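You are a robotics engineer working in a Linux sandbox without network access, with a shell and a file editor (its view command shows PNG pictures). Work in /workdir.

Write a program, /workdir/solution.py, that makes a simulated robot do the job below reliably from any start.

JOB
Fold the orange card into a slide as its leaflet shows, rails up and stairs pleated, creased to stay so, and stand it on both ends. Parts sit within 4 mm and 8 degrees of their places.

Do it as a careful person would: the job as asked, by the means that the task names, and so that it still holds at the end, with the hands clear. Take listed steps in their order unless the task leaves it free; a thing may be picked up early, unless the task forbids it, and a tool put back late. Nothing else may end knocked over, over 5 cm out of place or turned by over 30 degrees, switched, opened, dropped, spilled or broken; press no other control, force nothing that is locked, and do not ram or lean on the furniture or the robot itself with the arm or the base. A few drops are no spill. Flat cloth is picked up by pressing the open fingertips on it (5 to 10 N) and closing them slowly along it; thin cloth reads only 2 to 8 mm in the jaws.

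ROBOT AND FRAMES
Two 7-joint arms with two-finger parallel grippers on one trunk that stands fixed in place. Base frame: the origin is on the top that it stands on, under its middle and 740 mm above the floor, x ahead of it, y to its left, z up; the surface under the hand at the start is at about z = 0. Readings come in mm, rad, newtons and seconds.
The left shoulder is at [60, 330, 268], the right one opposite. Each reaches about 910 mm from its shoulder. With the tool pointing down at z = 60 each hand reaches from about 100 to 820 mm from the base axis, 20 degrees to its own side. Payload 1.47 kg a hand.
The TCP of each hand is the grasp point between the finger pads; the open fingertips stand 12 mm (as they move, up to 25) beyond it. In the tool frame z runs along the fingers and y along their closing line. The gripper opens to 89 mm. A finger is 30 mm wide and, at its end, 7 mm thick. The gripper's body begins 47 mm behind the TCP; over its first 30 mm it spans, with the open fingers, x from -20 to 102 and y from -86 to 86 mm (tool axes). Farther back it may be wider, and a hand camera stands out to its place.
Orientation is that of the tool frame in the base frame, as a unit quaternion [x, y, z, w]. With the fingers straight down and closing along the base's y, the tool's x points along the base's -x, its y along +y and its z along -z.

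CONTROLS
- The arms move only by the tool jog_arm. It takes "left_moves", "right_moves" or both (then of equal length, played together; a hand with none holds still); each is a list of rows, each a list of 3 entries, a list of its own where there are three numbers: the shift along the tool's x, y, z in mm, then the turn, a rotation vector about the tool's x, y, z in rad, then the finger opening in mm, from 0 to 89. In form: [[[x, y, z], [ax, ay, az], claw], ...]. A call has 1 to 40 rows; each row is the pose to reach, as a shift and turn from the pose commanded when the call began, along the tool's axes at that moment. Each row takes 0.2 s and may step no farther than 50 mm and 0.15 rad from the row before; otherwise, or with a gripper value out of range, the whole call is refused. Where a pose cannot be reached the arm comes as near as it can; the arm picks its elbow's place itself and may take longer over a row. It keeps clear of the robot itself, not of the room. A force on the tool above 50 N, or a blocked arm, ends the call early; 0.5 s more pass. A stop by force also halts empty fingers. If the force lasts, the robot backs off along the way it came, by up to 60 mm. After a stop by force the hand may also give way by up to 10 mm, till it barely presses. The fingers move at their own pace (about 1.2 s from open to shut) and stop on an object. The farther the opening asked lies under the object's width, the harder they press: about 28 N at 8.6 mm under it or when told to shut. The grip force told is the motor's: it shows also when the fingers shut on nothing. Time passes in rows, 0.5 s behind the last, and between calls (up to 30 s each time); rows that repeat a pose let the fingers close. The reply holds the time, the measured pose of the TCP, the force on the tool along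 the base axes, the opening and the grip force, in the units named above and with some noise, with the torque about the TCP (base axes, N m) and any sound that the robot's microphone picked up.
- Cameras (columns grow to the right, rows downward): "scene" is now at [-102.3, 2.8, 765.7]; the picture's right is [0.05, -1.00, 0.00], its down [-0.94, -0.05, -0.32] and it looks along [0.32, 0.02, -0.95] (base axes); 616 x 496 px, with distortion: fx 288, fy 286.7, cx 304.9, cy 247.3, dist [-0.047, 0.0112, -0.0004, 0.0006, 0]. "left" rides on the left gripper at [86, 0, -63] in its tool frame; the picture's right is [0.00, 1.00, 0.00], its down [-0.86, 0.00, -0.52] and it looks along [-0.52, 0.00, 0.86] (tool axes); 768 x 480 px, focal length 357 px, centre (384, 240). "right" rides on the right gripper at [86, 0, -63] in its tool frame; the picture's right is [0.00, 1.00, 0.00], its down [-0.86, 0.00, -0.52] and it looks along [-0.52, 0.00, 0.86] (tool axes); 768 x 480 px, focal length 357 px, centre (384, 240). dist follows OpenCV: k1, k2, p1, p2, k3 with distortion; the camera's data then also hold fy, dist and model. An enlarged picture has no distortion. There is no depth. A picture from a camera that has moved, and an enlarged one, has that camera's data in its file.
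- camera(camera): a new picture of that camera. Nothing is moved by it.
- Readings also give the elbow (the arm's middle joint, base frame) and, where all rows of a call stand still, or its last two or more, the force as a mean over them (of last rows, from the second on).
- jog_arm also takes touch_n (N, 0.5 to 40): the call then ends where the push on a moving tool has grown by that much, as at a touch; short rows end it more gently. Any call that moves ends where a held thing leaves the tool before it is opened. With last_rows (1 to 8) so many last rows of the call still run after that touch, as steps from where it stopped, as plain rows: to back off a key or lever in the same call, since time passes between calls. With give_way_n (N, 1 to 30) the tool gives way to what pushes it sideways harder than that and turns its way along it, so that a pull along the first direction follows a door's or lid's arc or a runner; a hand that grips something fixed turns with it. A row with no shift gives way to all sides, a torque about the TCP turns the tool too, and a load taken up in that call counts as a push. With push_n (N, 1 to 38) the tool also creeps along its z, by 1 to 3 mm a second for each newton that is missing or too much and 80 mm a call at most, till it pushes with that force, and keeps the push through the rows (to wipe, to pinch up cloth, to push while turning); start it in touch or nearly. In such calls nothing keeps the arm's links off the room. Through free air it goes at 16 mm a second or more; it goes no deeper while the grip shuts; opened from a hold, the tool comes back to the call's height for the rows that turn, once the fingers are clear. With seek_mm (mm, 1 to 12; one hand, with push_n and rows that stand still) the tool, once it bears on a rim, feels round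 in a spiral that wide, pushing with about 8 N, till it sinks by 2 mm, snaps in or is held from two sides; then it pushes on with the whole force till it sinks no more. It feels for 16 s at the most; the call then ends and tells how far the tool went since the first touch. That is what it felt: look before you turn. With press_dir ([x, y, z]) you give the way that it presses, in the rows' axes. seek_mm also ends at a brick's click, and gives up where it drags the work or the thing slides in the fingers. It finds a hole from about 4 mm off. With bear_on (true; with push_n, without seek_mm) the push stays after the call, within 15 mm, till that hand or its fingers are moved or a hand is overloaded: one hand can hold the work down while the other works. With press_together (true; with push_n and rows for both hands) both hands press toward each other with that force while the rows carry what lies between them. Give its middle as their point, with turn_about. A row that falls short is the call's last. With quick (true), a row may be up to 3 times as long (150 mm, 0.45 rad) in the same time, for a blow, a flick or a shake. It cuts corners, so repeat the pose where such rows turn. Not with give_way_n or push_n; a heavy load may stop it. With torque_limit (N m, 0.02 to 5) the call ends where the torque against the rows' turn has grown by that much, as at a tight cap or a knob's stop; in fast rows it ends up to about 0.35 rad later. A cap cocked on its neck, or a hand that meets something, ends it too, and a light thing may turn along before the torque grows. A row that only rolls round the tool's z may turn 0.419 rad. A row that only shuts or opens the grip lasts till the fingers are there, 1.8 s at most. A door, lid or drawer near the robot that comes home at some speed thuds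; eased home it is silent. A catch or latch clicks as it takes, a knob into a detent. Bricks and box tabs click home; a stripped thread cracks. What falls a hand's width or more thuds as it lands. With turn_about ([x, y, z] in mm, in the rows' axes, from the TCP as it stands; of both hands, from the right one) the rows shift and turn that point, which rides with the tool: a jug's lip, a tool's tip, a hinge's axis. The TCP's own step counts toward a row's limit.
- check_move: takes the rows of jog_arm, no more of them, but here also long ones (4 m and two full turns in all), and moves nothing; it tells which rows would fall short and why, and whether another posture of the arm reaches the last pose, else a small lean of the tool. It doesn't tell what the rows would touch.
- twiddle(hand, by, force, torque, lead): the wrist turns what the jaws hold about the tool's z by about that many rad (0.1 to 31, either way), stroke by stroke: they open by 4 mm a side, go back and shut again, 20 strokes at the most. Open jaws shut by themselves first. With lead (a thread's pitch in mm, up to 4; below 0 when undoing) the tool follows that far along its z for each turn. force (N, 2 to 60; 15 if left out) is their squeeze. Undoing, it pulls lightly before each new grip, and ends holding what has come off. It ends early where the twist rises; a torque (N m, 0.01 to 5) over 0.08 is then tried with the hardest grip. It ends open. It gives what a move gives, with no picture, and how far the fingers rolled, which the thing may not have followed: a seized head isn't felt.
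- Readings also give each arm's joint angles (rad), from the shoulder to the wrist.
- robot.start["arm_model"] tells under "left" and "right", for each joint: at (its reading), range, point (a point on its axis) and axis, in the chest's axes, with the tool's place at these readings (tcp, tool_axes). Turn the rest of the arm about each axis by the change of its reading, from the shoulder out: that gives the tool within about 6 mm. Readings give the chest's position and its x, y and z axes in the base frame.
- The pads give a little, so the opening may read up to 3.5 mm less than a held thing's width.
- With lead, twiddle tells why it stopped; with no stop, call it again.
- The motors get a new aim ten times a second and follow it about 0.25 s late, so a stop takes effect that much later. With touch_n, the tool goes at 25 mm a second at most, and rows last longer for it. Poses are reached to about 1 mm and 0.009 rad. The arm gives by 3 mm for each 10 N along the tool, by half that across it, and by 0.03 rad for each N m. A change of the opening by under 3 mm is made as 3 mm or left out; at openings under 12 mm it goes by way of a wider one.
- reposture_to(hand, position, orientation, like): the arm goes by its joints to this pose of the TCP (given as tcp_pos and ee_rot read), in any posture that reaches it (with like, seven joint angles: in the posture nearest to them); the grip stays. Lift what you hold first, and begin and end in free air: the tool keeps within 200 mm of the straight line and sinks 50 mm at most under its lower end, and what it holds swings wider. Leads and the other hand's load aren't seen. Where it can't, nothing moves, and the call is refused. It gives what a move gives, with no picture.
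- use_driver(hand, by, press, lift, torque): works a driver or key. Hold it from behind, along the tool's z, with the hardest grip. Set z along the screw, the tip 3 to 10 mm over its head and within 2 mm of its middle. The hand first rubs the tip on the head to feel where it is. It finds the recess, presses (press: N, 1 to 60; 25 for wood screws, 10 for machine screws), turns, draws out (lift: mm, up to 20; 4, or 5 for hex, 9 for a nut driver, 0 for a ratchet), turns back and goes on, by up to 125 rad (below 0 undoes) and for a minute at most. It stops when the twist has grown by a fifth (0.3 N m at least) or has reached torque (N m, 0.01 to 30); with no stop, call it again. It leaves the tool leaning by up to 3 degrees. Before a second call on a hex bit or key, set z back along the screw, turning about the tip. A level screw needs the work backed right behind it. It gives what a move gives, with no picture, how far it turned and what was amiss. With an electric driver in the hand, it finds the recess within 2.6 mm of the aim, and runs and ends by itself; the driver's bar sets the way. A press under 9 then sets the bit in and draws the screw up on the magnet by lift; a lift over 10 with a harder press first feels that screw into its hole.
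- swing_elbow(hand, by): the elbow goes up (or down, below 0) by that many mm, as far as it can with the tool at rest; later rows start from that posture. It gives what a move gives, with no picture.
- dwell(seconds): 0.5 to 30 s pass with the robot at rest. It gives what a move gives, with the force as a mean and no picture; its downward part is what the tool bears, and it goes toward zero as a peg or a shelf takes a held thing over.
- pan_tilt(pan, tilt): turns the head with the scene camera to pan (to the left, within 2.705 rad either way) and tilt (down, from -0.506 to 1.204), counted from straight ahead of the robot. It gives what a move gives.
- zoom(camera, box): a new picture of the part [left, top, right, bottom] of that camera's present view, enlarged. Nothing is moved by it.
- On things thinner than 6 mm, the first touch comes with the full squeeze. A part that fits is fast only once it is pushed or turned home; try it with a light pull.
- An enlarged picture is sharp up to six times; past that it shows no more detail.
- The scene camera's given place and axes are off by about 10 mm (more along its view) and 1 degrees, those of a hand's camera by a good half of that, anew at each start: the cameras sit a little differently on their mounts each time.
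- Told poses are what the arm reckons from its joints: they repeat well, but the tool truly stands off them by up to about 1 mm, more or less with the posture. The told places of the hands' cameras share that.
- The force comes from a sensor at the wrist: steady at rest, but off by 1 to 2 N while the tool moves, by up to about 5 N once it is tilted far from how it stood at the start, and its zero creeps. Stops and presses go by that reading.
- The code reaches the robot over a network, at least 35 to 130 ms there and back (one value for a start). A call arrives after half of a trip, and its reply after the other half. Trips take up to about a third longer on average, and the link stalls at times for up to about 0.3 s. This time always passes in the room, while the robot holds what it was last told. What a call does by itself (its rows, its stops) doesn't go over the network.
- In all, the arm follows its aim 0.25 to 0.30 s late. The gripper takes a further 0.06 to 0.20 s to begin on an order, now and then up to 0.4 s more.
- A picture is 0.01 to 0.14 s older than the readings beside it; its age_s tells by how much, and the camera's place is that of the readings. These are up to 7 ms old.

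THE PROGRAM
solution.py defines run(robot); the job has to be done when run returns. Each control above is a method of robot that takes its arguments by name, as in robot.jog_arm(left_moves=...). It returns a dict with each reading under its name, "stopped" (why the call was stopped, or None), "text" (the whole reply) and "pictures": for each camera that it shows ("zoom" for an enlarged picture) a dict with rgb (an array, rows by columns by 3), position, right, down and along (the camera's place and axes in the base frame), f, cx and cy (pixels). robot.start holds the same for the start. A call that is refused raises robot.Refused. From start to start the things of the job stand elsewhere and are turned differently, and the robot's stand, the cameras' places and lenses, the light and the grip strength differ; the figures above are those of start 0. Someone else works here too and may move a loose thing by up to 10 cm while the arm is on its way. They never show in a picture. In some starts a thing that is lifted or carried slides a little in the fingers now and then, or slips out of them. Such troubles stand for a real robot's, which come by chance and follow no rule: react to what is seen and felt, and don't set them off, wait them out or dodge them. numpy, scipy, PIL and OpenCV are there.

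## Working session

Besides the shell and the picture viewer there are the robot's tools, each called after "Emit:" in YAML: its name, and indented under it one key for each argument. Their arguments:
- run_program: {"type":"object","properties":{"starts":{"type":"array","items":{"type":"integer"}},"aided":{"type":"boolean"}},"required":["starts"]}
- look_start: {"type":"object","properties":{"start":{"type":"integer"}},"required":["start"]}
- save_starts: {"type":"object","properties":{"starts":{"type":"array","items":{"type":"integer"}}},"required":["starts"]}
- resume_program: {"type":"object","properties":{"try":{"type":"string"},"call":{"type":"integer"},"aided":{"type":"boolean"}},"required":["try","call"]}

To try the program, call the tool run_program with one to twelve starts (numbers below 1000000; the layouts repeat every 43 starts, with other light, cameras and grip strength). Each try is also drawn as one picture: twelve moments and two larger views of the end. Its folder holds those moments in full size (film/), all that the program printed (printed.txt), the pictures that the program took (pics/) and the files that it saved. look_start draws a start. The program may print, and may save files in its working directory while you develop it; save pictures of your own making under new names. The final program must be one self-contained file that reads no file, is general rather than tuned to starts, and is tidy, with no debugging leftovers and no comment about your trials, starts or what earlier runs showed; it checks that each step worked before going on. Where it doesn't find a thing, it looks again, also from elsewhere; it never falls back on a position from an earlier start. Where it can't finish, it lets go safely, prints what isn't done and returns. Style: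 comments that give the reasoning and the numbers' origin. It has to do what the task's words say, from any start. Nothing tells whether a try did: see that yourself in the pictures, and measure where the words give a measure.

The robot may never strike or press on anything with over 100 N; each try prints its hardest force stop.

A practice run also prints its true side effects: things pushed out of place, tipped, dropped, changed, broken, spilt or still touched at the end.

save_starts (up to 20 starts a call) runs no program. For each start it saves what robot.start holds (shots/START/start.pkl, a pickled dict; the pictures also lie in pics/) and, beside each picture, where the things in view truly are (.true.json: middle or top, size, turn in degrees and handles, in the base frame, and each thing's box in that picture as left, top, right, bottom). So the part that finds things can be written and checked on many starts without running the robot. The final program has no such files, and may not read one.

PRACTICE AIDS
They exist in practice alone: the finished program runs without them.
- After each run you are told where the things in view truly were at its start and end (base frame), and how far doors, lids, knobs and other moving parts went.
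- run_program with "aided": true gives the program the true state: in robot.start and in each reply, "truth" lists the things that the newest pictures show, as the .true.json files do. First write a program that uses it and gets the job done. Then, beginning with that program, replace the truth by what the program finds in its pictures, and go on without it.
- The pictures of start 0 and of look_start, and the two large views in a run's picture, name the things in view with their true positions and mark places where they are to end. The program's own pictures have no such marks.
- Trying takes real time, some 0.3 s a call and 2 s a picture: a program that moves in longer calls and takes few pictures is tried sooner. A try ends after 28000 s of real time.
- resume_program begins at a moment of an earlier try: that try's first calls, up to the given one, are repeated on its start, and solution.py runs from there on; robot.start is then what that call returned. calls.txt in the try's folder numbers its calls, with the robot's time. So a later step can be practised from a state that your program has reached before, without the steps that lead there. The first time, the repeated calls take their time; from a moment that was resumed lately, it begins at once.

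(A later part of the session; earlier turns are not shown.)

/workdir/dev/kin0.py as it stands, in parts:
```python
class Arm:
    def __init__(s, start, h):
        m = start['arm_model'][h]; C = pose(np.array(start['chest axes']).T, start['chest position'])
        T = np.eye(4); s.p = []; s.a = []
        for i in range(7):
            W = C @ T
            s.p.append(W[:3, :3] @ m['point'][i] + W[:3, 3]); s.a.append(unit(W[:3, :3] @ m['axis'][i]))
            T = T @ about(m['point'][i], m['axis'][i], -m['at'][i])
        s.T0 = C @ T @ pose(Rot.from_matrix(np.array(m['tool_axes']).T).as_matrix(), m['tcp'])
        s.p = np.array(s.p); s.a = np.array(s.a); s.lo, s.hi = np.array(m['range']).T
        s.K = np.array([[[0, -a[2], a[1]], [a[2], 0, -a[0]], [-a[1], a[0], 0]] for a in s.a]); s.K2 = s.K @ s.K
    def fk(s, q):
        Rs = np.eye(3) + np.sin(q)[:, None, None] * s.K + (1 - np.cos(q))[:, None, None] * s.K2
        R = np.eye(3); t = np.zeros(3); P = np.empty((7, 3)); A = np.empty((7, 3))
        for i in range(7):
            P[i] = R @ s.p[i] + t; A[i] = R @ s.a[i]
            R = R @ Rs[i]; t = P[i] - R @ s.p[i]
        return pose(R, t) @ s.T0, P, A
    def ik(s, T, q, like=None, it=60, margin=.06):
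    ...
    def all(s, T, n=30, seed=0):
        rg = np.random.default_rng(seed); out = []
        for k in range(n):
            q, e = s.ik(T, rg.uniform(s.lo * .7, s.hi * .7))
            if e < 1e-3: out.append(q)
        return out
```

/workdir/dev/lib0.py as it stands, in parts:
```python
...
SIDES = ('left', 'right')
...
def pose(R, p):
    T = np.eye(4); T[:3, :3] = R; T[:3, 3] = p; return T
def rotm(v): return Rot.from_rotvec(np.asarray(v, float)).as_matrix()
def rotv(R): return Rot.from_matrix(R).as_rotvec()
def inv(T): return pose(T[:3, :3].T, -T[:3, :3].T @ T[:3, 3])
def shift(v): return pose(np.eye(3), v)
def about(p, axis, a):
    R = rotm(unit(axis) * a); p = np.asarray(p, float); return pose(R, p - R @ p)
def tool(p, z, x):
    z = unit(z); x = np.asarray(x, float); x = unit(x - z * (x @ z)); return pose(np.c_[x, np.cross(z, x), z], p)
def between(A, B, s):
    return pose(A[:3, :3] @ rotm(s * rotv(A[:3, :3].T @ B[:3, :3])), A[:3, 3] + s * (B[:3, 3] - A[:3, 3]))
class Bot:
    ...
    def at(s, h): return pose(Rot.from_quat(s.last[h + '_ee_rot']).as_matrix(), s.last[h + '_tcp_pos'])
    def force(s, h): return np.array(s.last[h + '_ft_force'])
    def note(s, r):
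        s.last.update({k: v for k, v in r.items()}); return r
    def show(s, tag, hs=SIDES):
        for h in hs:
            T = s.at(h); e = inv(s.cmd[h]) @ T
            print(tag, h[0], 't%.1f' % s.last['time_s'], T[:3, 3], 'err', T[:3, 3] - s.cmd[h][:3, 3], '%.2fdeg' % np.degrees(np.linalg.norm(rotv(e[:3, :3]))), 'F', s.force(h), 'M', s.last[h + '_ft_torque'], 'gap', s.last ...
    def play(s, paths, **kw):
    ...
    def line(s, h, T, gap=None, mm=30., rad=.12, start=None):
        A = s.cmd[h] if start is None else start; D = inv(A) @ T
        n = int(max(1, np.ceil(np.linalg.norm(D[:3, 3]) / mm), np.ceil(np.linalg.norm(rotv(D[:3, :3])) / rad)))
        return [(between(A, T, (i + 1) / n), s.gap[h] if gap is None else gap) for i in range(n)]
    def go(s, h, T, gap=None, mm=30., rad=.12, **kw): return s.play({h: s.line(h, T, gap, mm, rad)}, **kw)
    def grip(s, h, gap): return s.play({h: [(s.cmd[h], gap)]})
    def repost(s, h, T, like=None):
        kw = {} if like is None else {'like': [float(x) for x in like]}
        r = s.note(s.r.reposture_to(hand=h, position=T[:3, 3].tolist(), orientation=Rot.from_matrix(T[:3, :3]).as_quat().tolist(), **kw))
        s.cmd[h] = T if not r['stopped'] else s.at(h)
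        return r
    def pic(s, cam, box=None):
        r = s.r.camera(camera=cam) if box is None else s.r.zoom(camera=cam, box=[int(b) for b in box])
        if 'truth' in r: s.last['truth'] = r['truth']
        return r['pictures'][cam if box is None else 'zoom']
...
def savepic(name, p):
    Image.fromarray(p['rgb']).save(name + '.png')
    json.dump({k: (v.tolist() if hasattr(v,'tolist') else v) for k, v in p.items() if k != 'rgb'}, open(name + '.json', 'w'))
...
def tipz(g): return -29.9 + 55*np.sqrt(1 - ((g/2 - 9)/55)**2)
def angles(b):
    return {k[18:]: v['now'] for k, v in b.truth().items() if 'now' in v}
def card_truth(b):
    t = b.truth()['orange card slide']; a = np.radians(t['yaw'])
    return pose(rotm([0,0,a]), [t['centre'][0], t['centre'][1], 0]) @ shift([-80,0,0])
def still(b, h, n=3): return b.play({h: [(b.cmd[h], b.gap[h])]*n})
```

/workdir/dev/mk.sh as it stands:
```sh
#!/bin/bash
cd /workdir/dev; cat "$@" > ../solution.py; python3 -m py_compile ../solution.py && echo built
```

View /tmp/m.png

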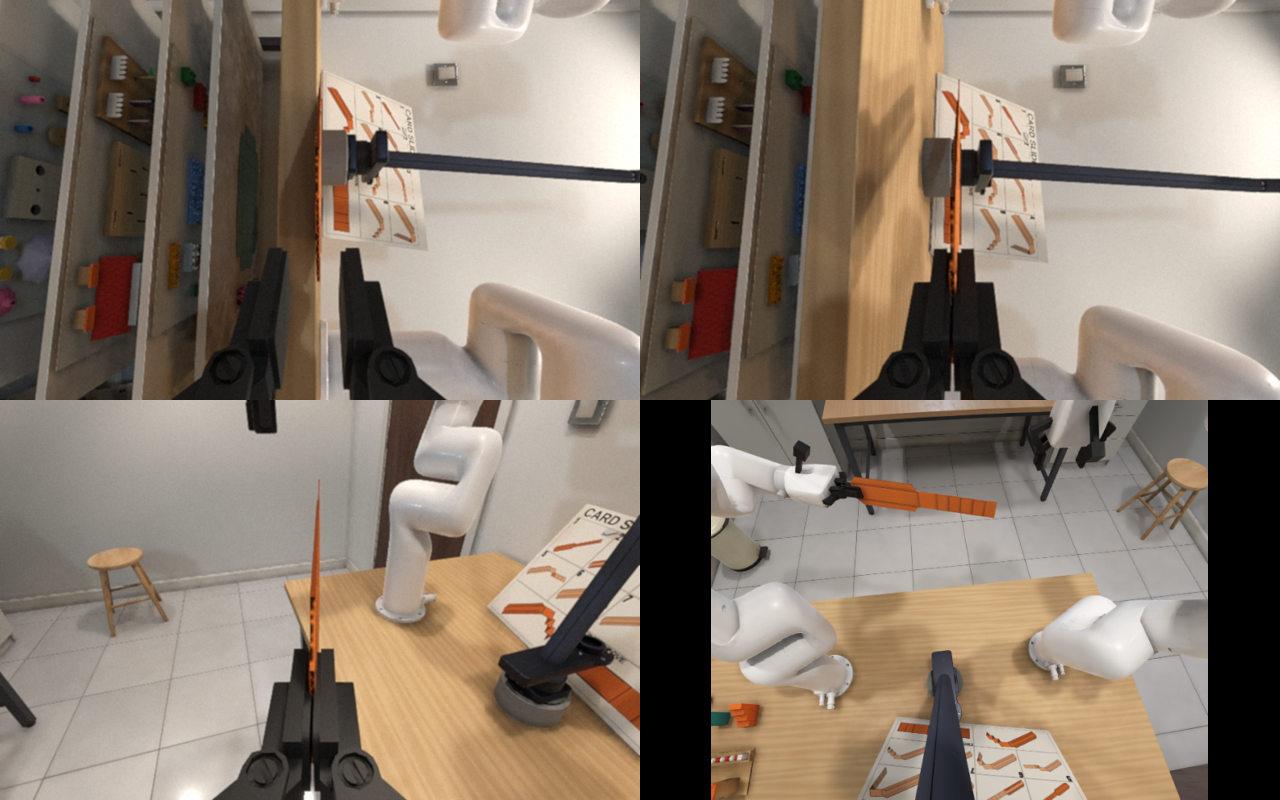

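```bash
cd /workdir && cat > dev/f0.py <<'E'
HU=[160,204,232,260,288,316]; NAMES=['platform','top riser','upper tread','middle riser','lower tread','bottom riser']
GA=tool([22-24.4,0,0],[1,0,0],[0,1,0])      # card frame with origin in the mid-plane
def ang(b,cams=('scene',)):
    o={}
    for c in cams: b.pic(c); o.update(angles(b))
    return o
def arc(f,a0,a1,step=5.):
    n=int(max(1,np.ceil(abs(a1-a0)/step))); return [f(a0+(a1-a0)*(i+1)/n) for i in range(n)]
E
cat > dev/e8.py <<'E'
def run(robot):
    b = Bot(robot); A,B='left','right'; b.gap[A]=0
    K=b.cmd[A]@inv(GA)
    for s,over,d in ((1,112,6),(-1,122,7)):
        if s<0:
            K0=K; f=lambda a:K0@about([0,0,0],[1,0,0],np.radians(a))
            a1=np.degrees(np.arctan2(K[2,1],-K[2,2])); print('roll',a1)
            # bring -v up
            cand=[a for a in np.arange(-180,180,.5) if f(a)[2,1]<-.99997]; a1=cand[len(cand)//2]
            b.play({A:[(T@GA,0) for T in arc(f,0,a1,8)]}); K=f(a1); print(b.last['left_joint angles'])
        G=lambda dd,g: tool([90,s*(24+dd+tipz(g)),0],[0,-s,0],[1,0,0])
        b.go(B,K@G(60,20),20); b.go(B,K@G(d,2)); b.show('pre'); b.grip(B,0); still(b,B); b.show('shut')
        K0=K; f=lambda a:K0@about([0,s*24,0],[s,0,0],-np.radians(a))
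        a0=0
        for a1 in (15,30,60,92,over):
            b.play({A:[(T@GA,0) for T in arc(f,a0,a1)]+[(f(a1)@GA,0)]*2}); a0=a1
            print(a1, 'F',b.force(A),b.force(B),'M',b.last['left_ft_torque'],b.last['right_ft_torque'],b.last['right_finger_gap'],(b.last['stopped'] or '')[:50], ang(b).get('far rail' if s>0 else 'near rail'))
        b.play({A:[(T@GA,0) for T in arc(f,a0,90)]}); K=f(90); print('back',ang(b))
        b.grip(B,20); b.go(B,b.cmd[B]@shift([0,0,-70])); print('free',ang(b)); savepic('rail%d'%s,b.pic(B))
        b.note(robot.dwell(seconds=15)); print('later',ang(b))
E
dev/mk.sh lib0.py kin0.py f0.py e8.py
```

```text
built
```

Emit:
resume_program:
  try: "018_start26"
  call: 38
  aided: true

```text
start 26: the program ran to its end; ended at 119 s after 45 calls; force stops 0; side effects: card slide is still touched; picture: runs/019_start26/film.png
truly, at the start (base frame, mm): orange card slide middle [141.0, 19.0, 1.0], turned -116.0 degrees; orange card slide far rail middle [170.0, 4.0, 1.0], turned to 0.0 degrees (shut 92.0, open 0.0); orange card slide platform middle [97.0, -73.0, 1.0], turned to -0.0 degrees (shut -42.0, open 0.0); orange card slide near rail middle [111.0, 32.0, 1.0], turned to 0.0 degrees (shut 92.0, open 0.0); orange card slide top riser middle [81.0, -106.0, 1.0], turned to -0.0 degrees (shut -94.0, open 0.0); orange card slide upper tread middle [69.0, -131.0, 1.0], turned to -0.0 degrees (shut 94.0, open 0.0)
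truly, at the end (base frame, mm): orange card slide middle [407.0, 92.0, 387.0], turned -106.0 degrees; orange card slide near rail middle [380.0, 99.0, 395.0], turned to 63.0 degrees (shut 92.0, open 0.0); orange card slide far rail middle [438.0, 82.0, 387.0], turned to -1.5 degrees (shut 92.0, open 0.0); orange card slide platform middle [378.0, -6.0, 387.0], turned to -0.5 degrees (shut -42.0, open 0.0); orange card slide top riser middle [368.0, -40.0, 387.0], turned to -0.1 degrees (shut -94.0, open 0.0); orange card slide upper tread middle [360.0, -67.0, 387.0], turned to -0.0 degrees (shut 94.0, open 0.0); orange card slide middle riser middle [352.0, -94.0, 386.0], turned to -0.0 degrees (shut -94.0, open 0.0); orange card slide lower tread middle [344.0, -121.0, 386.0], turned to -0.0 degrees (shut 94.0, open 0.0); orange card slide bottom riser middle [336.0, -148.0, 386.0], turned to -0.0 degrees (shut -94.0, open 0.0)
truly, parts that move: orange card slide far rail turns from 92 (shut) to 0 (open) degrees: 0 at the start, -9.4 to 0.2 on the way, -1.5 at the end; orange card slide platform turns from -42 (shut) to 0 (open) degrees: -0 at the start, -0.5 to -0 on the way, -0.5 at the end; orange card slide near rail turns from 92 (shut) to 0 (open) degrees: 0 at the start, -0.5 to 119.8 on the way, 63 at the end; orange card slide top riser turns from -94 (shut) to 0 (open) degrees: -0 at the start, -0.1 to -0 on the way, -0.1 at the end; orange card slide upper tread turns from 94 (shut) to 0 (open) degrees: -0 at the start, -0 to -0 on the way, -0 at the end; orange card slide middle riser turns from -94 (shut) to 0 (open) degrees: -0 at the start, -0 to -0 on the way, -0 at the end; orange card slide lower tread turns from 94 (shut) to 0 (open) degrees: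 -0 at the start, -0 to -0 on the way, -0 at the end; orange card slide bottom riser turns from -94 (shut) to 0 (open) degrees: -0 at the start, -0 to -0 on the way, -0 at the end
    -1.32] 6.86deg F [-2.7 -0.8  5. ] M [0.06, -0.03, 0.01] gap 0.0 22.7 
15 F [ 1.1  2.5 -3.7] [-0.9 -0.7  4.2] M [0.51, -0.09, 0.09] [0.04, -0.01, -0.01] 0.0  -6.8
30 F [-0.2  2.9 -2.6] [ 0.1 -0.9  3. ] M [0.42, -0.08, 0.01] [0.05, -0.07, -0.01] 0.0  -4.5
60 F [0.6 1.9 0.1] [-0.6  0.1  0.3] M [0.08, 0.0, 0.1] [0.0, -0.04, 0.0] 0.0  -1.6
92 F [0.2 2.  0.1] [-0.2  0.   0.1] M [0.04, 0.0, 0.08] [0.0, -0.02, 0.0] 0.0  -1.5
112 F [0.2 1.9 0.6] [-0.2 -0.2  0.1] M [0.1, -0.02, 0.09] [0.03, -0.03, 0.0] 0.0  -1.5
back {'far rail': -1.5, 'platform': -0.3, 'near rail': 0.2, 'top riser': -0.0, 'upper tread': -0.0, 'middle riser': -0.0, 'lower tread': -0.0, 'bottom riser': -0.0}
free {'near rail': 0.2, 'far rail': -1.5, 'platform': -0.3, 'top riser': -0.0, 'upper tread': -0.0, 'middle riser': -0.0, 'lower tread': -0.0, 'bottom riser': -0.0}
later {'near rail': 0.2, 'far rail': -1.5, 'platform': -0.3, 'top riser': -0.0, 'upper tread': -0.0, 'middle riser': -0.0, 'lower tread': -0.0, 'bottom riser': -0.0}
roll 180.0
[-0.461, 0.03, 0.199, 2.187, 1.197, 2.011, 0.845]
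pre l t84.2 [407.3 177.1 363.7] err [ 0.53 -0.47 -0.3 ] 0.30deg F [0.2 1.7 0. ] M [0.05, 0.0, 0.21] gap 2.1 24.1 
pre r t84.2 [377.1  54.  403.8] err [ -2.44 -35.27 -15.72] 7.21deg F [-1.  -0.2  0.5] M [0.05, -0.05, 0.01] gap 19.9 0.1 
shut l t86.7 [409.3 176.5 364.3] err [ 2.53 -1.07  0.3 ] 0.25deg F [ 6.3 -1.1  1. ] M [0.1, 0.16, 0.29] gap 2.1 24.2 
shut r t86.7 [372.5  56.  404.1] err [ -7.04 -33.27 -15.42] 5.31deg F [-7.   2.7  0.1] M [0.09, 0.06, 0.74] gap 4.9 26.3 
15 F [ 5.8 -0.7  0.2] [-6.2  2.5  0.4] M [0.28, 0.17, 0.13] [0.01, 0.0, 0.81] 5.2  13.2
30 F [ 5.3 -0.4 -0.7] [-5.6  1.9  0.7] M [0.23, 0.17, 0.02] [0.01, -0.04, 0.83] 5.2  28.4
60 F [ 3.7 -0.5 -0.4] [-3.9  1.9  0.9] M [0.43, 0.03, -0.21] [-0.11, -0.03, 0.86] 5.9  58.6
92 F [ 2.4 -0.8 -1.7] [-2.7  2.5  1.9] M [0.57, -0.03, -0.38] [-0.27, -0.08, 0.9] 6.6  90.5
122 F [ 6.2  0.3 -9. ] [-6.4  1.6  9.4] M [0.65, -0.05, -0.02] [0.52, -0.41, 0.91] 5.6  119.8
back {'near rail': 90.3, 'platform': -0.0, 'far rail': -1.5, 'top riser': -0.1, 'upper tread': -0.0, 'middle riser': -0.0, 'lower tread': -0.0, 'bottom riser': -0.0}
free {'near rail': 63.0, 'far rail': -1.5, 'platform': -0.5, 'top riser': -0.1, 'upper tread': -0.0, 'middle riser': -0.0, 'lower tread': -0.0, 'bottom riser': -0.0}
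later {'near rail': 63.0, 'far rail': -1.5, 'platform': -0.5, 'top riser': -0.1, 'upper tread': -0.0, 'middle riser': -0.0, 'lower tread': -0.0, 'bottom riser': -0.0}
```

```bash
cd /workdir && cat >> dev/f0.py <<'E'
def follow(A,q,W):
    T=A.fk(q)[0]; m=9
    for T2 in W:
        D=inv(T)@T2; n=int(max(1,np.linalg.norm(D[:3,3])/40,np.linalg.norm(rotv(D[:3,:3]))/.15))
        for i in range(n):
            q,e=A.ik(between(T,T2,(i+1)/n),q,margin=0,it=15)
            m=min(m,(q-A.lo).min(),(A.hi-q).min(), 9 if e<1e-3 else -e)
            if m<0: return m
        T=T2
    return m
ARMS={}
def settle(b,h,W):
    A=ARMS[h]; q0=np.array(b.last[h+'_joint angles'])
    c=[(min(follow(A,q,W[1:]),.4)-.02*abs(q-q0).sum()+A.fk(q)[1][3][2]/2000,q) for q in A.all(W[0],24)]
    s,q=max(c,key=lambda x:x[0]); print('posture',h,q,follow(A,q,W[1:])); b.repost(h,W[0],like=q)
def arms():
    s=pickle.load(open('/workdir/shots/26/start.pkl','rb'))
E
sed -i '/^def arms():/,$d' dev/f0.py
cat > dev/e9.py <<'E'
def run(robot):
    b = Bot(robot); A,B='left','right'; b.gap[A]=0
    for h in SIDES: ARMS[h]=Arm(MODEL,h)
    K=b.cmd[A]@inv(GA)
    d=25; uk=160
    G=lambda a,dd=0,g=2: K@about([uk,0,0],[0,1,0],np.radians(-a))@tool([uk+d+15,24-22+dd+tipz(2),0],[0,-1,0],[-1,0,0])
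    b.grip(B,30); settle(b,B,[G(0,90),G(0)]+arc(G,0,-160,20))
    b.go(B,G(0)); b.show('pre'); now=0
    def cycle(now,to,hold=0):
        b.grip(B,0); still(b,B,2)
        b.play({B:[(T,0) for T in arc(G,now,to,4)]+[(G(to),0)]*2}); M=b.last['right_ft_torque'][2]; st=(b.last['stopped'] or '')[:50]
        top=ang(b,[B]).get('platform')
        if hold: b.note(robot.dwell(seconds=hold))
        M2=b.last['right_ft_torque'][2]
        back=min(0,max(to+55,to*.5)) if abs(to)>abs(now) else now
        back=min(back,now)
        b.play({B:[(T,0) for T in arc(G,to,back,4)]}); b.grip(B,60); still(b,B,3)
        a=ang(b,[B]); now=a['platform']; print('to',to,'top',top,'hold',hold,'M',M,M2,'rest',now,a.get('top riser'),st)
        b.play({B:[(T,60) for T in arc(G,back,now,4)]}); b.grip(B,15)
        return now
    for to,hold in ((-20,0),(-40,0),(-60,0),(-60,10),(-80,0),(-100,0),(-100,0),(-100,20),(-120,0),(-140,0),(-155,0),(-155,20)):
        now=cycle(now,to,hold)
E
python3 - <<'E'
import pickle
s=pickle.load(open('/workdir/shots/26/start.pkl','rb'))
open('/workdir/dev/model26.py','w').write('MODEL='+repr({k:s[k] for k in ('arm_model','chest axes','chest position')})+'\n')
E
dev/mk.sh lib0.py kin0.py model26.py f0.py e9.py
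```

```text
built
```

Emit:
resume_program:
  try: "018_start26"
  call: 38
  aided: true

```text
start 26: the program ran to its end; ended at 282 s after 126 calls; force stops 0; side effects: card slide is still touched; picture: runs/020_start26/film.png
truly, at the start (base frame, mm): orange card slide middle [141.0, 19.0, 1.0], turned -116.0 degrees; orange card slide far rail middle [170.0, 4.0, 1.0], turned to 0.0 degrees (shut 92.0, open 0.0); orange card slide platform middle [97.0, -73.0, 1.0], turned to -0.0 degrees (shut -42.0, open 0.0); orange card slide near rail middle [111.0, 32.0, 1.0], turned to 0.0 degrees (shut 92.0, open 0.0); orange card slide top riser middle [81.0, -106.0, 1.0], turned to -0.0 degrees (shut -94.0, open 0.0); orange card slide upper tread middle [69.0, -131.0, 1.0], turned to -0.0 degrees (shut 94.0, open 0.0)
truly, at the end (base frame, mm): orange card slide middle [406.0, 92.0, 339.0], turned -107.0 degrees; orange card slide top riser middle [433.0, -12.0, 338.0], turned to -4.4 degrees (shut -94.0, open 0.0); orange card slide platform middle [401.0, 5.0, 338.0], turned to -77.6 degrees (shut -42.0, open 0.0); orange card slide upper tread middle [458.0, -24.0, 338.0], turned to 0.4 degrees (shut 94.0, open 0.0); orange card slide middle riser middle [484.0, -37.0, 338.0], turned to 0.1 degrees (shut -94.0, open 0.0); orange card slide far rail middle [406.0, 91.0, 371.0], turned to 0.0 degrees (shut 92.0, open 0.0); orange card slide near rail middle [406.0, 91.0, 307.0], turned to 0.2 degrees (shut 92.0, open 0.0)
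truly, parts that move: orange card slide far rail turns from 92 (shut) to 0 (open) degrees: 0 at the start, 0 to 0 on the way, 0 at the end; orange card slide platform turns from -42 (shut) to 0 (open) degrees: -0 at the start, -140 to 0.8 on the way, -77.6 at the end; orange card slide near rail turns from 92 (shut) to 0 (open) degrees: 0 at the start, 0 to 0.2 on the way, 0.2 at the end; orange card slide top riser turns from -94 (shut) to 0 (open) degrees: -0 at the start, -17 to 0.1 on the way, -4.4 at the end; orange card slide upper tread turns from 94 (shut) to 0 (open) degrees: -0 at the start, -0 to 0.4 on the way, 0.4 at the end; orange card slide bottom riser turns from -94 (shut) to 0 (open) degrees: -0 at the start, -0 to -0 on the way, -0 at the end; orange card slide lower tread turns from 94 (shut) to 0 (open) degrees: -0 at the start, -0 to -0 on the way, -0 at the end; orange card slide middle riser turns from -94 (shut) to 0 (open) degrees: -0 at the start, -0 to 0.1 on the way, 0.1 at the end
posture right [-0.68  0.42  1.88  1.41 -0.41  1.84 -0.16] 0.4378521531424484
pre l t49.8 [430.  170.3 340.1] err [ 0.3 -0.2  0.1] 0.23deg F [0.1 1.9 0.2] M [0.04, 0.0, 0.08] gap 2.1 24.6 
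pre r t49.8 [369.2 -22.4 366.2] err [-0.87  0.52 -0.32] 0.16deg F [-0.4 -0.2  0. ] M [0.03, -0.06, 0.0] gap 29.7 0.0 
to -20 top -19.8 hold 0 M -0.02 -0.02 rest -3.9 -0.0 
to -40 top -39.9 hold 0 M -0.04 -0.04 rest -12.5 0.0 
to -60 top -60.1 hold 0 M -0.03 -0.03 rest -21.7 0.1 
to -60 top -59.9 hold 10 M -0.02 -0.01 rest -26.5 0.0 
to -80 top -80.1 hold 0 M -0.03 -0.03 rest -30.4 0.1 
to -100 top -99.6 hold 0 M -0.07 -0.07 rest -45.2 -0.0 
to -100 top -99.7 hold 0 M -0.05 -0.05 rest -45.2 -0.0 
to -100 top -99.9 hold 20 M -0.07 -0.08 rest -46.8 -0.0 
to -120 top -119.8 hold 0 M -0.06 -0.06 rest -60.2 -0.1 
to -140 top -140.0 hold 0 M -0.08 -0.08 rest -70.2 -0.1 
to -155 top -140.0 hold 0 M -0.58 -0.58 rest -77.7 -1.3 
to -155 top -140.0 hold 20 M -0.58 -0.52 rest -77.6 -4.4
```

```bash
cd /workdir
cat > dev/e9.py <<'E'
def run(robot):
    b = Bot(robot); A,B='left','right'; b.gap[A]=0
    for h in SIDES: ARMS[h]=Arm(MODEL,h)
    K=b.cmd[A]@inv(GA)
    d=21; uk=260; name='middle riser'
    G=lambda a,dd=0,g=2: K@about([uk,0,0],[0,1,0],np.radians(-a))@tool([uk+d+15,24-9+dd+tipz(2),0],[0,-1,0],[-1,0,0])
    b.grip(B,30); settle(b,B,[G(0,90),G(0)]+arc(G,0,-160,20))
    b.go(B,G(0)); b.show('pre'); now=0
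    def cycle(now,to,hold=0):
        b.grip(B,0); still(b,B,2)
        b.play({B:[(T,0) for T in arc(G,now,to,4)]+[(G(to),0)]*2}); M=b.last['right_ft_torque'][2]; st=(b.last['stopped'] or '')[:50]
        top=ang(b,[B])
        if hold: b.note(robot.dwell(seconds=hold))
        M2=b.last['right_ft_torque'][2]
        back=to+35
        b.play({B:[(T,0) for T in arc(G,to,back,4)]}); b.grip(B,30); b.go(B,G(back,40),mm=8); still(b,B,3)
        a=ang(b,[B]); now=a[name]; print('to',to,'top',list(top.values()),'hold',hold,'M',M,M2,'rest',now,[a.get(n) for n in NAMES],st)
        b.play({B:[(G(x,40),30) for x in np.linspace(back,now,14)]}); b.go(B,G(now))
        return now
    for to,hold in ((-100,0),(-100,0),(-100,25),(-130,0),(-130,25),(-145,0),(-156,0),(-156,25)):
        now=cycle(now,to,hold)
E
dev/mk.sh lib0.py kin0.py model26.py f0.py e9.py
```

```text
built
```

Emit:
resume_program:
  try: "018_start26"
  call: 38
  aided: true

```text
start 26: the program ran to its end; ended at 272 s after 94 calls; force stops 0; side effects: card slide is still touched; picture: runs/021_start26/film.png
truly, at the start (base frame, mm): orange card slide middle [141.0, 19.0, 1.0], turned -116.0 degrees; orange card slide far rail middle [170.0, 4.0, 1.0], turned to 0.0 degrees (shut 92.0, open 0.0); orange card slide platform middle [97.0, -73.0, 1.0], turned to -0.0 degrees (shut -42.0, open 0.0); orange card slide near rail middle [111.0, 32.0, 1.0], turned to 0.0 degrees (shut 92.0, open 0.0); orange card slide top riser middle [81.0, -106.0, 1.0], turned to -0.0 degrees (shut -94.0, open 0.0); orange card slide upper tread middle [69.0, -131.0, 1.0], turned to -0.0 degrees (shut 94.0, open 0.0)
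truly, at the end (base frame, mm): orange card slide middle [406.0, 92.0, 339.0], turned -107.0 degrees; orange card slide lower tread middle [396.0, -94.0, 338.0], turned to 0.0 degrees (shut 94.0, open 0.0); orange card slide middle riser middle [369.0, -85.0, 337.0], turned to -83.6 degrees (shut -94.0, open 0.0); orange card slide bottom riser middle [422.0, -102.0, 338.0], turned to -0.0 degrees (shut -94.0, open 0.0); orange card slide upper tread middle [358.0, -67.0, 338.0], turned to -5.1 degrees (shut 94.0, open 0.0); orange card slide top riser middle [365.0, -40.0, 338.0], turned to -1.4 degrees (shut -94.0, open 0.0); orange card slide far rail middle [406.0, 91.0, 371.0], turned to 0.0 degrees (shut 92.0, open 0.0); orange card slide near rail middle [406.0, 91.0, 306.0], turned to 0.2 degrees (shut 92.0, open 0.0); orange card slide platform middle [376.0, -6.0, 338.0], turned to 0.4 degrees (shut -42.0, open 0.0)
truly, parts that move: orange card slide far rail turns from 92 (shut) to 0 (open) degrees: 0 at the start, 0 to 0 on the way, 0 at the end; orange card slide platform turns from -42 (shut) to 0 (open) degrees: -0 at the start, -0.3 to 6 on the way, 0.4 at the end; orange card slide near rail turns from 92 (shut) to 0 (open) degrees: 0 at the start, 0 to 0.2 on the way, 0.2 at the end; orange card slide top riser turns from -94 (shut) to 0 (open) degrees: -0 at the start, -6.5 to -0 on the way, -1.4 at the end; orange card slide upper tread turns from 94 (shut) to 0 (open) degrees: -0 at the start, -15.9 to -0 on the way, -5.1 at the end; orange card slide bottom riser turns from -94 (shut) to 0 (open) degrees: -0 at the start, -0 to -0 on the way, -0 at the end; orange card slide lower tread turns from 94 (shut) to 0 (open) degrees: -0 at the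 start, -1 to 0.4 on the way, 0 at the end; orange card slide middle riser turns from -94 (shut) to 0 (open) degrees: -0 at the start, -140 to -0 on the way, -83.6 at the end
posture right [ 1.95 -0.57 -0.79  1.62 -0.42  1.91 -0.18] 0.4168089077739596
pre l t49.7 [429.6 170.3 340. ] err [-0.1 -0.2  0. ] 0.10deg F [-0.1  2.2  0.4] M [0.07, -0.01, 0.12] gap 2.1 24.4 
pre r t49.7 [ 341.9 -114.2  379.2] err [ 0.12  0.45 -0.32] 0.20deg F [-0.5 -0.2  0. ] M [0.03, -0.08, 0.0] gap 29.7 0.0 
to -100 top [-0.9, -91.7, -0.0, -7.4, -3.4, 0.0, 0.2, 3.2] hold 0 M -0.01 -0.01 rest -46.2 [-0.2, -1.2, -1.4, -46.2, -0.3, -0.0] 
to -100 top [-0.7, -92.7, -0.0, -6.4, -2.5, 0.0, 0.2, 2.1] hold 0 M -0.04 -0.04 rest -49.4 [0.1, -1.3, -1.4, -49.4, -0.3, -0.0] 
to -100 top [-0.9, -93.5, -0.0, -5.2, -2.2, 0.0, 0.2, 1.6] hold 25 M -0.04 -0.03 rest -54.6 [0.3, -0.8, -1.4, -54.6, -0.3, -0.0] 
to -130 top [-0.6, -123.5, -5.9, -0.0, -2.6, 2.5, 0.0, 0.2] hold 0 M -0.02 -0.02 rest -64.6 [-0.2, -1.4, -1.3, -64.6, -0.2, -0.0] 
to -130 top [-0.1, -123.2, -6.1, -0.0, -2.8, 2.0, 0.0, 0.2] hold 25 M 0.02 0.01 rest -73.0 [0.2, -1.4, -1.4, -73.0, 0.0, -0.0] 
to -145 top [-0.0, -137.9, -6.7, -3.1, -0.0, 2.5, 0.0, 0.2] hold 0 M 0.02 0.02 rest -77.2 [-0.1, -1.3, -1.4, -77.2, -0.0, -0.0] 
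to -156 top [-0.7, -140.0, -6.5, -15.2, -0.0, 6.0, 0.0, 0.2] hold 0 M -0.04 -0.04 rest -80.6 [0.3, -1.3, -2.4, -80.6, -0.3, -0.0] 
to -156 top [-0.3, -140.0, -6.2, -15.9, -0.0, 5.9, 0.0, 0.2] hold 25 M -0.03 -0.02 rest -83.6 [0.4, -1.4, -5.1, -83.6, 0.0, -0.0]
```

```bash
cd /workdir
cat > dev/e10.py <<'E'
def run(robot):
    b = Bot(robot); A,B='left','right'; b.gap[A]=0
    for h in SIDES: ARMS[h]=Arm(MODEL,h)
    K=b.cmd[A]@inv(GA)
    def mk(uk,d,dep): return lambda a,dd=0: K@about([uk,0,0],[0,1,0],np.radians(-a))@tool([uk+d+15,24-dep+dd+tipz(2),0],[0,-1,0],[-1,0,0])
    def cycle(G,name,now,to,hold=0,rep=0,sb=40):
        b.grip(B,0); still(b,B,2)
        b.play({B:[(T,0) for T in arc(G,now,to,5)]+[(G(to),0)]*2}); st=(b.last['stopped'] or '')[:50]
        top=ang(b,[B]).get(name)
        for i in range(rep): b.play({B:[(T,0) for T in arc(G,to,to+55,7)+arc(G,to+55,to,7)]+[(G(to),0)]*2})
        for i in range(int(np.ceil(hold/30))): b.note(robot.dwell(seconds=min(30,hold)))
        back=to+sb
        b.play({B:[(T,0) for T in arc(G,to,back,4)]}); b.grip(B,30); b.go(B,G(back,50),mm=8); still(b,B,3)
        a=ang(b,[B]); now=a[name]; print('to',to,'top',top,'hold',hold,'rep',rep,'rest',now,[a.get(n) for n in NAMES],st)
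        b.play({B:[(G(x,50),30) for x in np.linspace(back,now,14)]})
        return now
    uk=260; G=mk(uk,17,9)
    b.grip(B,30); settle(b,B,[G(0,90),G(0)]+arc(G,0,-160,20)); b.go(B,G(0))
    now=cycle(G,'middle riser',0,-146,12)
    g=18
    V=lambda s1,dd=0: K@tool([uk-s1+15,24-30+dd+tipz(g),1.2-g/2],[0,-1,0],[-1,0,0])
    for hold in (2,20):
        b.go(B,V(-10,70),g); b.go(B,V(-10),mm=10); b.go(B,V(18),mm=2); b.show('V',[B]); a=ang(b,[B]); print([a.get(n) for n in NAMES])
        b.grip(B,0); still(b,B,2); b.show('Vshut',[B]); savepic('V',b.pic(B)); a=angles(b); print([a.get(n) for n in NAMES])
        b.note(robot.dwell(seconds=hold)); b.grip(B,g+3); b.go(B,V(-10),mm=3); b.go(B,V(-10,70),mm=10)
        a=ang(b,[B]); print('after V',hold,[a.get(n) for n in NAMES])
    G=mk(160,2,20); b.go(B,G(0,60),30); b.go(B,G(0))
    now=cycle(G,'platform',0,-80,20,sb=25)
E
dev/mk.sh lib0.py kin0.py model26.py f0.py e10.py
```

```text
built
```

Emit:
resume_program:
  try: "018_start26"
  call: 38
  aided: true

```text
start 26: the program ran to its end; ended at 178 s after 51 calls; force stops 0; side effects: card slide is still touched; picture: runs/022_start26/film.png
truly, at the start (base frame, mm): orange card slide middle [141.0, 19.0, 1.0], turned -116.0 degrees; orange card slide far rail middle [170.0, 4.0, 1.0], turned to 0.0 degrees (shut 92.0, open 0.0); orange card slide platform middle [97.0, -73.0, 1.0], turned to -0.0 degrees (shut -42.0, open 0.0); orange card slide near rail middle [111.0, 32.0, 1.0], turned to 0.0 degrees (shut 92.0, open 0.0); orange card slide top riser middle [81.0, -106.0, 1.0], turned to -0.0 degrees (shut -94.0, open 0.0); orange card slide upper tread middle [69.0, -131.0, 1.0], turned to -0.0 degrees (shut 94.0, open 0.0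)
truly, at the end (base frame, mm): orange card slide middle [406.0, 92.0, 333.0], turned -108.0 degrees; orange card slide near rail middle [406.0, 94.0, 301.0], turned to 0.2 degrees (shut 92.0, open 0.0); orange card slide far rail middle [405.0, 89.0, 366.0], turned to 0.0 degrees (shut 92.0, open 0.0); orange card slide platform middle [392.0, -3.0, 325.0], turned to -45.3 degrees (shut -42.0, open 0.0); orange card slide top riser middle [401.0, -36.0, 322.0], turned to 34.9 degrees (shut -94.0, open 0.0); orange card slide upper tread middle [397.0, -64.0, 319.0], turned to 0.8 degrees (shut 94.0, open 0.0); orange card slide middle riser middle [409.0, -81.0, 318.0], turned to -82.6 degrees (shut -94.0, open 0.0); orange card slide lower tread middle [436.0, -89.0, 318.0], turned to -0.2 degrees (shut 94.0, open 0.0); orange card slide bottom riser middle [463.0, -96.0, 318.0], turned to -0.0 degrees (shut -94.0, open 0.0)
truly, parts that move: orange card slide far rail turns from 92 (shut) to 0 (open) degrees: 0 at the start, 0 to 0 on the way, 0 at the end; orange card slide platform turns from -42 (shut) to 0 (open) degrees: -0 at the start, -79.5 to 2.2 on the way, -45.3 at the end; orange card slide near rail turns from 92 (shut) to 0 (open) degrees: 0 at the start, 0 to 0.2 on the way, 0.2 at the end; orange card slide top riser turns from -94 (shut) to 0 (open) degrees: -0 at the start, -3 to 67.1 on the way, 34.9 at the end; orange card slide upper tread turns from 94 (shut) to 0 (open) degrees: -0 at the start, -6 to 8 on the way, 0.8 at the end; orange card slide bottom riser turns from -94 (shut) to 0 (open) degrees: -0 at the start, -0 to -0 on the way, -0 at the end; orange card slide lower tread turns from 94 (shut) to 0 (open) degrees: -0 at the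 start, -0.5 to -0 on the way, -0.2 at the end; orange card slide middle riser turns from -94 (shut) to 0 (open) degrees: -0 at the start, -140 to -0 on the way, -82.6 at the end
posture right [ 1.96 -0.55 -0.8   1.61 -0.41  1.91 -0.18] 0.4316118021584159
to -146 top -139.7 hold 12 rep 0 rest -83.4 [0.5, -1.2, -1.5, -83.4, -0.2, -0.0] 
V r t91.0 [360.6 -79.7 358.8] err [-0.13 -0.02 -0.3 ] 0.12deg F [-0.4 -1.1  0.2] M [0.02, -0.05, -0.01] gap 17.8 0.2 
[1.6, -3.0, -4.9, -134.5, -0.2, -0.0]
Vshut r t93.8 [360.6 -79.8 358.8] err [-0.13 -0.12 -0.3 ] 0.20deg F [-0.3 -0.4  0.2] M [0.05, -0.04, -0.02] gap 15.0 23.7 
[0.5, -2.5, -4.6, -140.0, -0.2, -0.0]
after V 2 [1.3, -0.6, -1.5, -83.5, -0.2, -0.0]
V r t109.0 [360.2 -80.1 359. ] err [-0.53 -0.42 -0.1 ] 0.32deg F [-1.5 -2.2  0.8] M [0.09, -0.05, 0.01] gap 18.5 0.8 
[-35.2, 64.6, 6.7, -129.5, -0.2, -0.0]
Vshut r t111.3 [360.6 -80.2 358.8] err [-0.13 -0.52 -0.3 ] 0.17deg F [-0.9 -1.9  0.1] M [0.04, -0.02, -0.02] gap 0.0 21.1 
[-43.5, 66.9, 5.5, -115.5, -0.2, -0.0]
after V 20 [-25.0, 34.8, 0.8, -83.5, -0.2, -0.0]
to -80 top -79.5 hold 20 rep 0 rest -45.3 [-45.3, 34.9, 0.8, -82.6, -0.2, -0.0]
```

```bash
cd /workdir
cat > dev/pick26.py <<'E'
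def card2(x,y,deg): return pose(rotm([0,0,np.radians(deg)]), [x,y,0])
def pick26(robot):
    b = Bot(robot); h='left'; g=53
    for k in SIDES: ARMS[k]=Arm(robot.start,k)
    C = card_truth(b)
    up = lambda h: shift([0,0,380-b.cmd[h][2,3]]) @ b.cmd[h]
    b.play({k: b.line(k, up(k)) for k in SIDES})
    b.go('right', tool([380,-300,420],[0,0,-1],[-1,0,0]))
    H=lambda w,u=171: tool([u,0,w+tipz(g)],[0,0,-1],[1,0,0])
    b.go(h, C@H(200,90), g); b.pic('left'); b.pic('scene'); C=card_truth(b); b.go(h, C@H(150,176)); b.go(h, C@H(5,176))
    b.go(h, C@H(-3,176), mm=1, touch_n=2); w=b.at(h)[2,3]-tipz(g)-.6
    C2=card2(385,150,-140)
    b.go(h,C@H(w),mm=3); b.go(h, C2@H(w), mm=6); b.go(h, C2@H(150)); b.pic('left'); b.pic('scene'); C3=card_truth(b)
    assert np.linalg.norm(C3[:3,3]-C2[:3,3])<22
    G=lambda u,w=0.9: C3@tool([u-24.4,0,w],[1,0,0],[0,1,0])
    b.repost(h, G(-40,120), like=[0.36,0.47,-0.57,2.55,0.95,1.88,-1.57])
    b.go(h, G(-20), 20); b.go(h, G(22), mm=8); b.grip(h,0); still(b,h)
    b.go(h, G(22,60), mm=10); b.go(h, G(22,340))
    b.go(h, tool([430,170,340],[-.3,-.95,0],[0,0,1])); b.show('station',[h])
    return b
E
cat > dev/e11.py <<'E'
def run(robot):
    b = pick26(robot); A,B='left','right'
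    K=b.cmd[A]@inv(GA)
    def mk(uk,d,dep): return lambda a,dd=0: K@about([uk,0,0],[0,1,0],np.radians(-a))@tool([uk+d+15,24-dep+dd+tipz(2),0],[0,-1,0],[-1,0,0])
    def cycle(G,name,now,to,hold=0,via=(),sb=40):
        b.go(B,G(now)); b.grip(B,0); still(b,B,2)
        for t in list(via)+[to]:
            b.play({B:[(T,0) for T in arc(G,now,t,6)]+[(G(t),0)]*2}); st=(b.last['stopped'] or '')[:50]; now=t
        top=ang(b,[B]).get(name); M=b.last['right_ft_torque'][2]
        for i in range(int(np.ceil(hold/30))): b.note(robot.dwell(seconds=min(30,hold)))
        back=to+sb
        b.play({B:[(T,0) for T in arc(G,to,back,4)]}); b.grip(B,30); b.go(B,G(back,50),mm=8); still(b,B,3)
        a=ang(b,[B]); now=a[name]; print('to',to,'top',top,'M',M,'hold',hold,'via',via,'rest',now,[a.get(n) for n in NAMES],st)
        b.play({B:[(G(x,50),30) for x in np.linspace(back,now,14)]})
        return now
    G=mk(160,17,9)
    b.grip(B,30); settle(b,B,[G(0,90),G(0),G(60)]+arc(G,60,-160,20))
    now=cycle(G,'platform',0,-141,12)
    now=cycle(G,'platform',now,-141,12,via=(30,-141,30))
    now=cycle(G,'platform',now,-141,90)
E
dev/mk.sh lib0.py kin0.py f0.py pick26.py e11.py
```

```text
built
```

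Emit:
run_program:
  starts: [69,112,155]
  aided: true

```text
start 69: the program ran to its end; ended at 238 s after 64 calls; force stops 0; side effects: card slide is still touched; picture: runs/023_start69/film.png
truly, at the start (base frame, mm): orange card slide middle [141.0, 19.0, 1.0], turned -116.0 degrees; orange card slide far rail middle [170.0, 4.0, 1.0], turned to 0.0 degrees (shut 92.0, open 0.0); orange card slide platform middle [97.0, -73.0, 1.0], turned to -0.0 degrees (shut -42.0, open 0.0)
truly, at the end (base frame, mm): orange card slide middle [405.0, 91.0, 340.0], turned -107.0 degrees; orange card slide near rail middle [405.0, 90.0, 308.0], turned to 0.6 degrees (shut 92.0, open 0.0); orange card slide platform middle [401.0, 6.0, 340.0], turned to -83.5 degrees (shut -42.0, open 0.0); orange card slide far rail middle [405.0, 90.0, 373.0], turned to -0.0 degrees (shut 92.0, open 0.0); orange card slide top riser middle [434.0, -9.0, 340.0], turned to -0.7 degrees (shut -94.0, open 0.0); orange card slide upper tread middle [460.0, -20.0, 341.0], turned to 0.1 degrees (shut 94.0, open 0.0); orange card slide middle riser middle [486.0, -31.0, 341.0], turned to 0.0 degrees (shut -94.0, open 0.0); orange card slide lower tread middle [511.0, -42.0, 341.0], turned to -0.0 degrees (shut 94.0, open 0.0); orange card slide bottom riser middle [537.0, -53.0, 341.0], turned to -0.0 degrees (shut -94.0, open 0.0)
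truly, parts that move: orange card slide far rail turns from 92 (shut) to 0 (open) degrees: 0 at the start, 0 to 0 on the way, -0 at the end; orange card slide platform turns from -42 (shut) to 0 (open) degrees: -0 at the start, -140 to 30 on the way, -83.5 at the end; orange card slide near rail turns from 92 (shut) to 0 (open) degrees: 0 at the start, 0 to 0.6 on the way, 0.6 at the end; orange card slide top riser turns from -94 (shut) to 0 (open) degrees: -0 at the start, -1.5 to 0.4 on the way, -0.7 at the end; orange card slide upper tread turns from 94 (shut) to 0 (open) degrees: -0 at the start, -0 to 0.2 on the way, 0.1 at the end; orange card slide middle riser turns from -94 (shut) to 0 (open) degrees: -0 at the start, -0 to -0 on the way, 0 at the end; orange card slide lower tread turns from 94 (shut) to 0 (open) degrees: -0 at the start, -0 to -0 on the way, -0 at the end; orange card slide bottom riser turns from -94 (shut) to 0 (open) degrees: -0 at the start, -0 to -0 on the way, -0 at the end
station l t38.4 [430.1 170.5 339.7] err [ 0.1  0.5 -0.3] 0.16deg F [-0.1  0.  -0.1] M [0.01, 0.02, 0.0] gap 2.0 24.4 
posture right [-0.57  0.38  1.77  1.32 -0.39  1.88 -0.17] 0.4360807080149991
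to -141 top -140.0 M -0.19 hold 12 via () rest -83.4 [-83.4, -0.6, 0.2, 0.0, -0.0, -0.0] 
to -141 top -140.0 M -0.23 hold 12 via (30, -141, 30) rest -83.4 [-83.4, -0.9, 0.1, 0.0, -0.0, -0.0] 
to -141 top -140.0 M -0.15 hold 90 via () rest -83.5 [-83.5, -0.7, 0.1, 0.0, -0.0, -0.0]

start 112: the program ran to its end; ended at 237 s after 64 calls; force stops 0; side effects: card slide is still touched; picture: runs/023_start112/film.png
truly, at the start (base frame, mm): orange card slide middle [141.0, 19.0, 1.0], turned -116.0 degrees; orange card slide far rail middle [170.0, 4.0, 1.0], turned to 0.0 degrees (shut 92.0, open 0.0); orange card slide near rail middle [111.0, 32.0, 1.0], turned to 0.0 degrees (shut 92.0, open 0.0); orange card slide platform middle [97.0, -73.0, 1.0], turned to -0.0 degrees (shut -42.0, open 0.0); orange card slide top riser middle [81.0, -106.0, 1.0], turned to -0.0 degrees (shut -94.0, open 0.0); orange card slide upper tread middle [69.0, -131.0, 1.0], turned to -0.0 degrees (shut 94.0, open 0.0)
truly, at the end (base frame, mm): orange card slide middle [405.0, 92.0, 341.0], turned -108.0 degrees; orange card slide platform middle [401.0, 7.0, 342.0], turned to -83.7 degrees (shut -42.0, open 0.0); orange card slide far rail middle [405.0, 91.0, 373.0], turned to -0.0 degrees (shut 92.0, open 0.0); orange card slide near rail middle [404.0, 91.0, 309.0], turned to 0.0 degrees (shut 92.0, open 0.0); orange card slide top riser middle [434.0, -8.0, 342.0], turned to -0.9 degrees (shut -94.0, open 0.0); orange card slide upper tread middle [459.0, -19.0, 342.0], turned to -0.1 degrees (shut 94.0, open 0.0); orange card slide middle riser middle [485.0, -30.0, 342.0], turned to -0.0 degrees (shut -94.0, open 0.0); orange card slide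 lower tread middle [511.0, -41.0, 342.0], turned to -0.0 degrees (shut 94.0, open 0.0); orange card slide bottom riser middle [537.0, -52.0, 342.0], turned to -0.0 degrees (shut -94.0, open 0.0)
truly, parts that move: orange card slide far rail turns from 92 (shut) to 0 (open) degrees: 0 at the start, 0 to 0 on the way, -0 at the end; orange card slide near rail turns from 92 (shut) to 0 (open) degrees: 0 at the start, 0 to 0 on the way, 0 at the end; orange card slide platform turns from -42 (shut) to 0 (open) degrees: -0 at the start, -140 to 30.3 on the way, -83.7 at the end; orange card slide top riser turns from -94 (shut) to 0 (open) degrees: -0 at the start, -1.8 to -0 on the way, -0.9 at the end; orange card slide upper tread turns from 94 (shut) to 0 (open) degrees: -0 at the start, -0.2 to -0 on the way, -0.1 at the end; orange card slide middle riser turns from -94 (shut) to 0 (open) degrees: -0 at the start, -0 to -0 on the way, -0 at the end; orange card slide lower tread turns from 94 (shut) to 0 (open) degrees: -0 at the start, -0 to -0 on the way, -0 at the end; orange card slide bottom riser turns from -94 (shut) to 0 (open) degrees: -0 at the start, -0 to -0 on the way, -0 at the end
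station l t37.8 [430.4 170.6 339.3] err [ 0.4  0.6 -0.7] 0.06deg F [ 0.1  0.2 -0.8] M [-0.07, 0.05, -0.07] gap 1.9 22.2 
posture right [-0.57  0.38  1.77  1.32 -0.39  1.88 -0.17] 0.43594199706395154
to -141 top -140.0 M -0.23 hold 12 via () rest -83.5 [-83.5, -0.9, -0.2, -0.0, -0.0, -0.0] 
to -141 top -140.0 M -0.29 hold 12 via (30, -141, 30) rest -83.5 [-83.5, -0.8, -0.1, -0.0, -0.0, -0.0] 
to -141 top -140.0 M -0.19 hold 90 via () rest -83.7 [-83.7, -0.9, -0.1, -0.0, -0.0, -0.0]

start 155: the program ran to its end; ended at 238 s after 64 calls; force stops 0; side effects: card slide is still touched; picture: runs/023_start155/film.png
truly, at the start (base frame, mm): orange card slide middle [141.0, 19.0, 1.0], turned -116.0 degrees; orange card slide far rail middle [170.0, 4.0, 1.0], turned to 0.0 degrees (shut 92.0, open 0.0); orange card slide platform middle [97.0, -73.0, 1.0], turned to -0.0 degrees (shut -42.0, open 0.0); orange card slide near rail middle [111.0, 32.0, 1.0], turned to 0.0 degrees (shut 92.0, open 0.0); orange card slide top riser middle [81.0, -106.0, 1.0], turned to -0.0 degrees (shut -94.0, open 0.0); orange card slide upper tread middle [69.0, -131.0, 1.0], turned to -0.0 degrees (shut 94.0, open 0.0); orange card slide middle riser middle [56.0, -156.0, 1.0], turned to -0.0 degrees (shut -94.0, open 0.0)
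truly, at the end (base frame, mm): orange card slide middle [405.0, 92.0, 339.0], turned -108.0 degrees; orange card slide far rail middle [405.0, 91.0, 371.0], turned to -0.0 degrees (shut 92.0, open 0.0); orange card slide near rail middle [405.0, 91.0, 307.0], turned to 0.0 degrees (shut 92.0, open 0.0); orange card slide platform middle [401.0, 7.0, 339.0], turned to -83.6 degrees (shut -42.0, open 0.0); orange card slide top riser middle [434.0, -8.0, 339.0], turned to -0.7 degrees (shut -94.0, open 0.0); orange card slide upper tread middle [460.0, -19.0, 339.0], turned to 0.1 degrees (shut 94.0, open 0.0); orange card slide middle riser middle [485.0, -30.0, 339.0], turned to 0.0 degrees (shut -94.0, open 0.0); orange card slide lower tread middle [511.0, -42.0, 339.0], turned to -0.0 degrees (shut 94.0, open 0.0); orange card slide bottom riser middle [537.0, -53.0, 339.0], turned to -0.0 degrees (shut -94.0, open 0.0)
truly, parts that move: orange card slide far rail turns from 92 (shut) to 0 (open) degrees: 0 at the start, 0 to 0 on the way, -0 at the end; orange card slide platform turns from -42 (shut) to 0 (open) degrees: -0 at the start, -140 to 29.9 on the way, -83.6 at the end; orange card slide near rail turns from 92 (shut) to 0 (open) degrees: 0 at the start, 0 to 0 on the way, 0 at the end; orange card slide top riser turns from -94 (shut) to 0 (open) degrees: -0 at the start, -2 to -0 on the way, -0.7 at the end; orange card slide upper tread turns from 94 (shut) to 0 (open) degrees: -0 at the start, -0 to 0.1 on the way, 0.1 at the end; orange card slide middle riser turns from -94 (shut) to 0 (open) degrees: -0 at the start, -0 to -0 on the way, 0 at the end; orange card slide lower tread turns from 94 (shut) to 0 (open) degrees: -0 at the start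, -0 to -0 on the way, -0 at the end; orange card slide bottom riser turns from -94 (shut) to 0 (open) degrees: -0 at the start, -0 to -0 on the way, -0 at the end
station l t38.3 [429.9 169.5 339.8] err [-0.1 -0.5 -0.2] 0.19deg F [-1.  -0.5  0.7] M [0.17, -0.04, 0.11] gap 1.9 18.7 
posture right [-0.57  0.38  1.77  1.32 -0.39  1.88 -0.17] 0.4368690889774465
to -141 top -140.0 M -0.3 hold 12 via () rest -83.5 [-83.5, -1.0, 0.0, 0.0, -0.0, -0.0] 
to -141 top -140.0 M -0.2 hold 12 via (30, -141, 30) rest -83.5 [-83.5, -0.8, 0.0, 0.0, -0.0, -0.0] 
to -141 top -140.0 M -0.15 hold 90 via () rest -83.6 [-83.6, -0.7, 0.1, 0.0, -0.0, -0.0]
```

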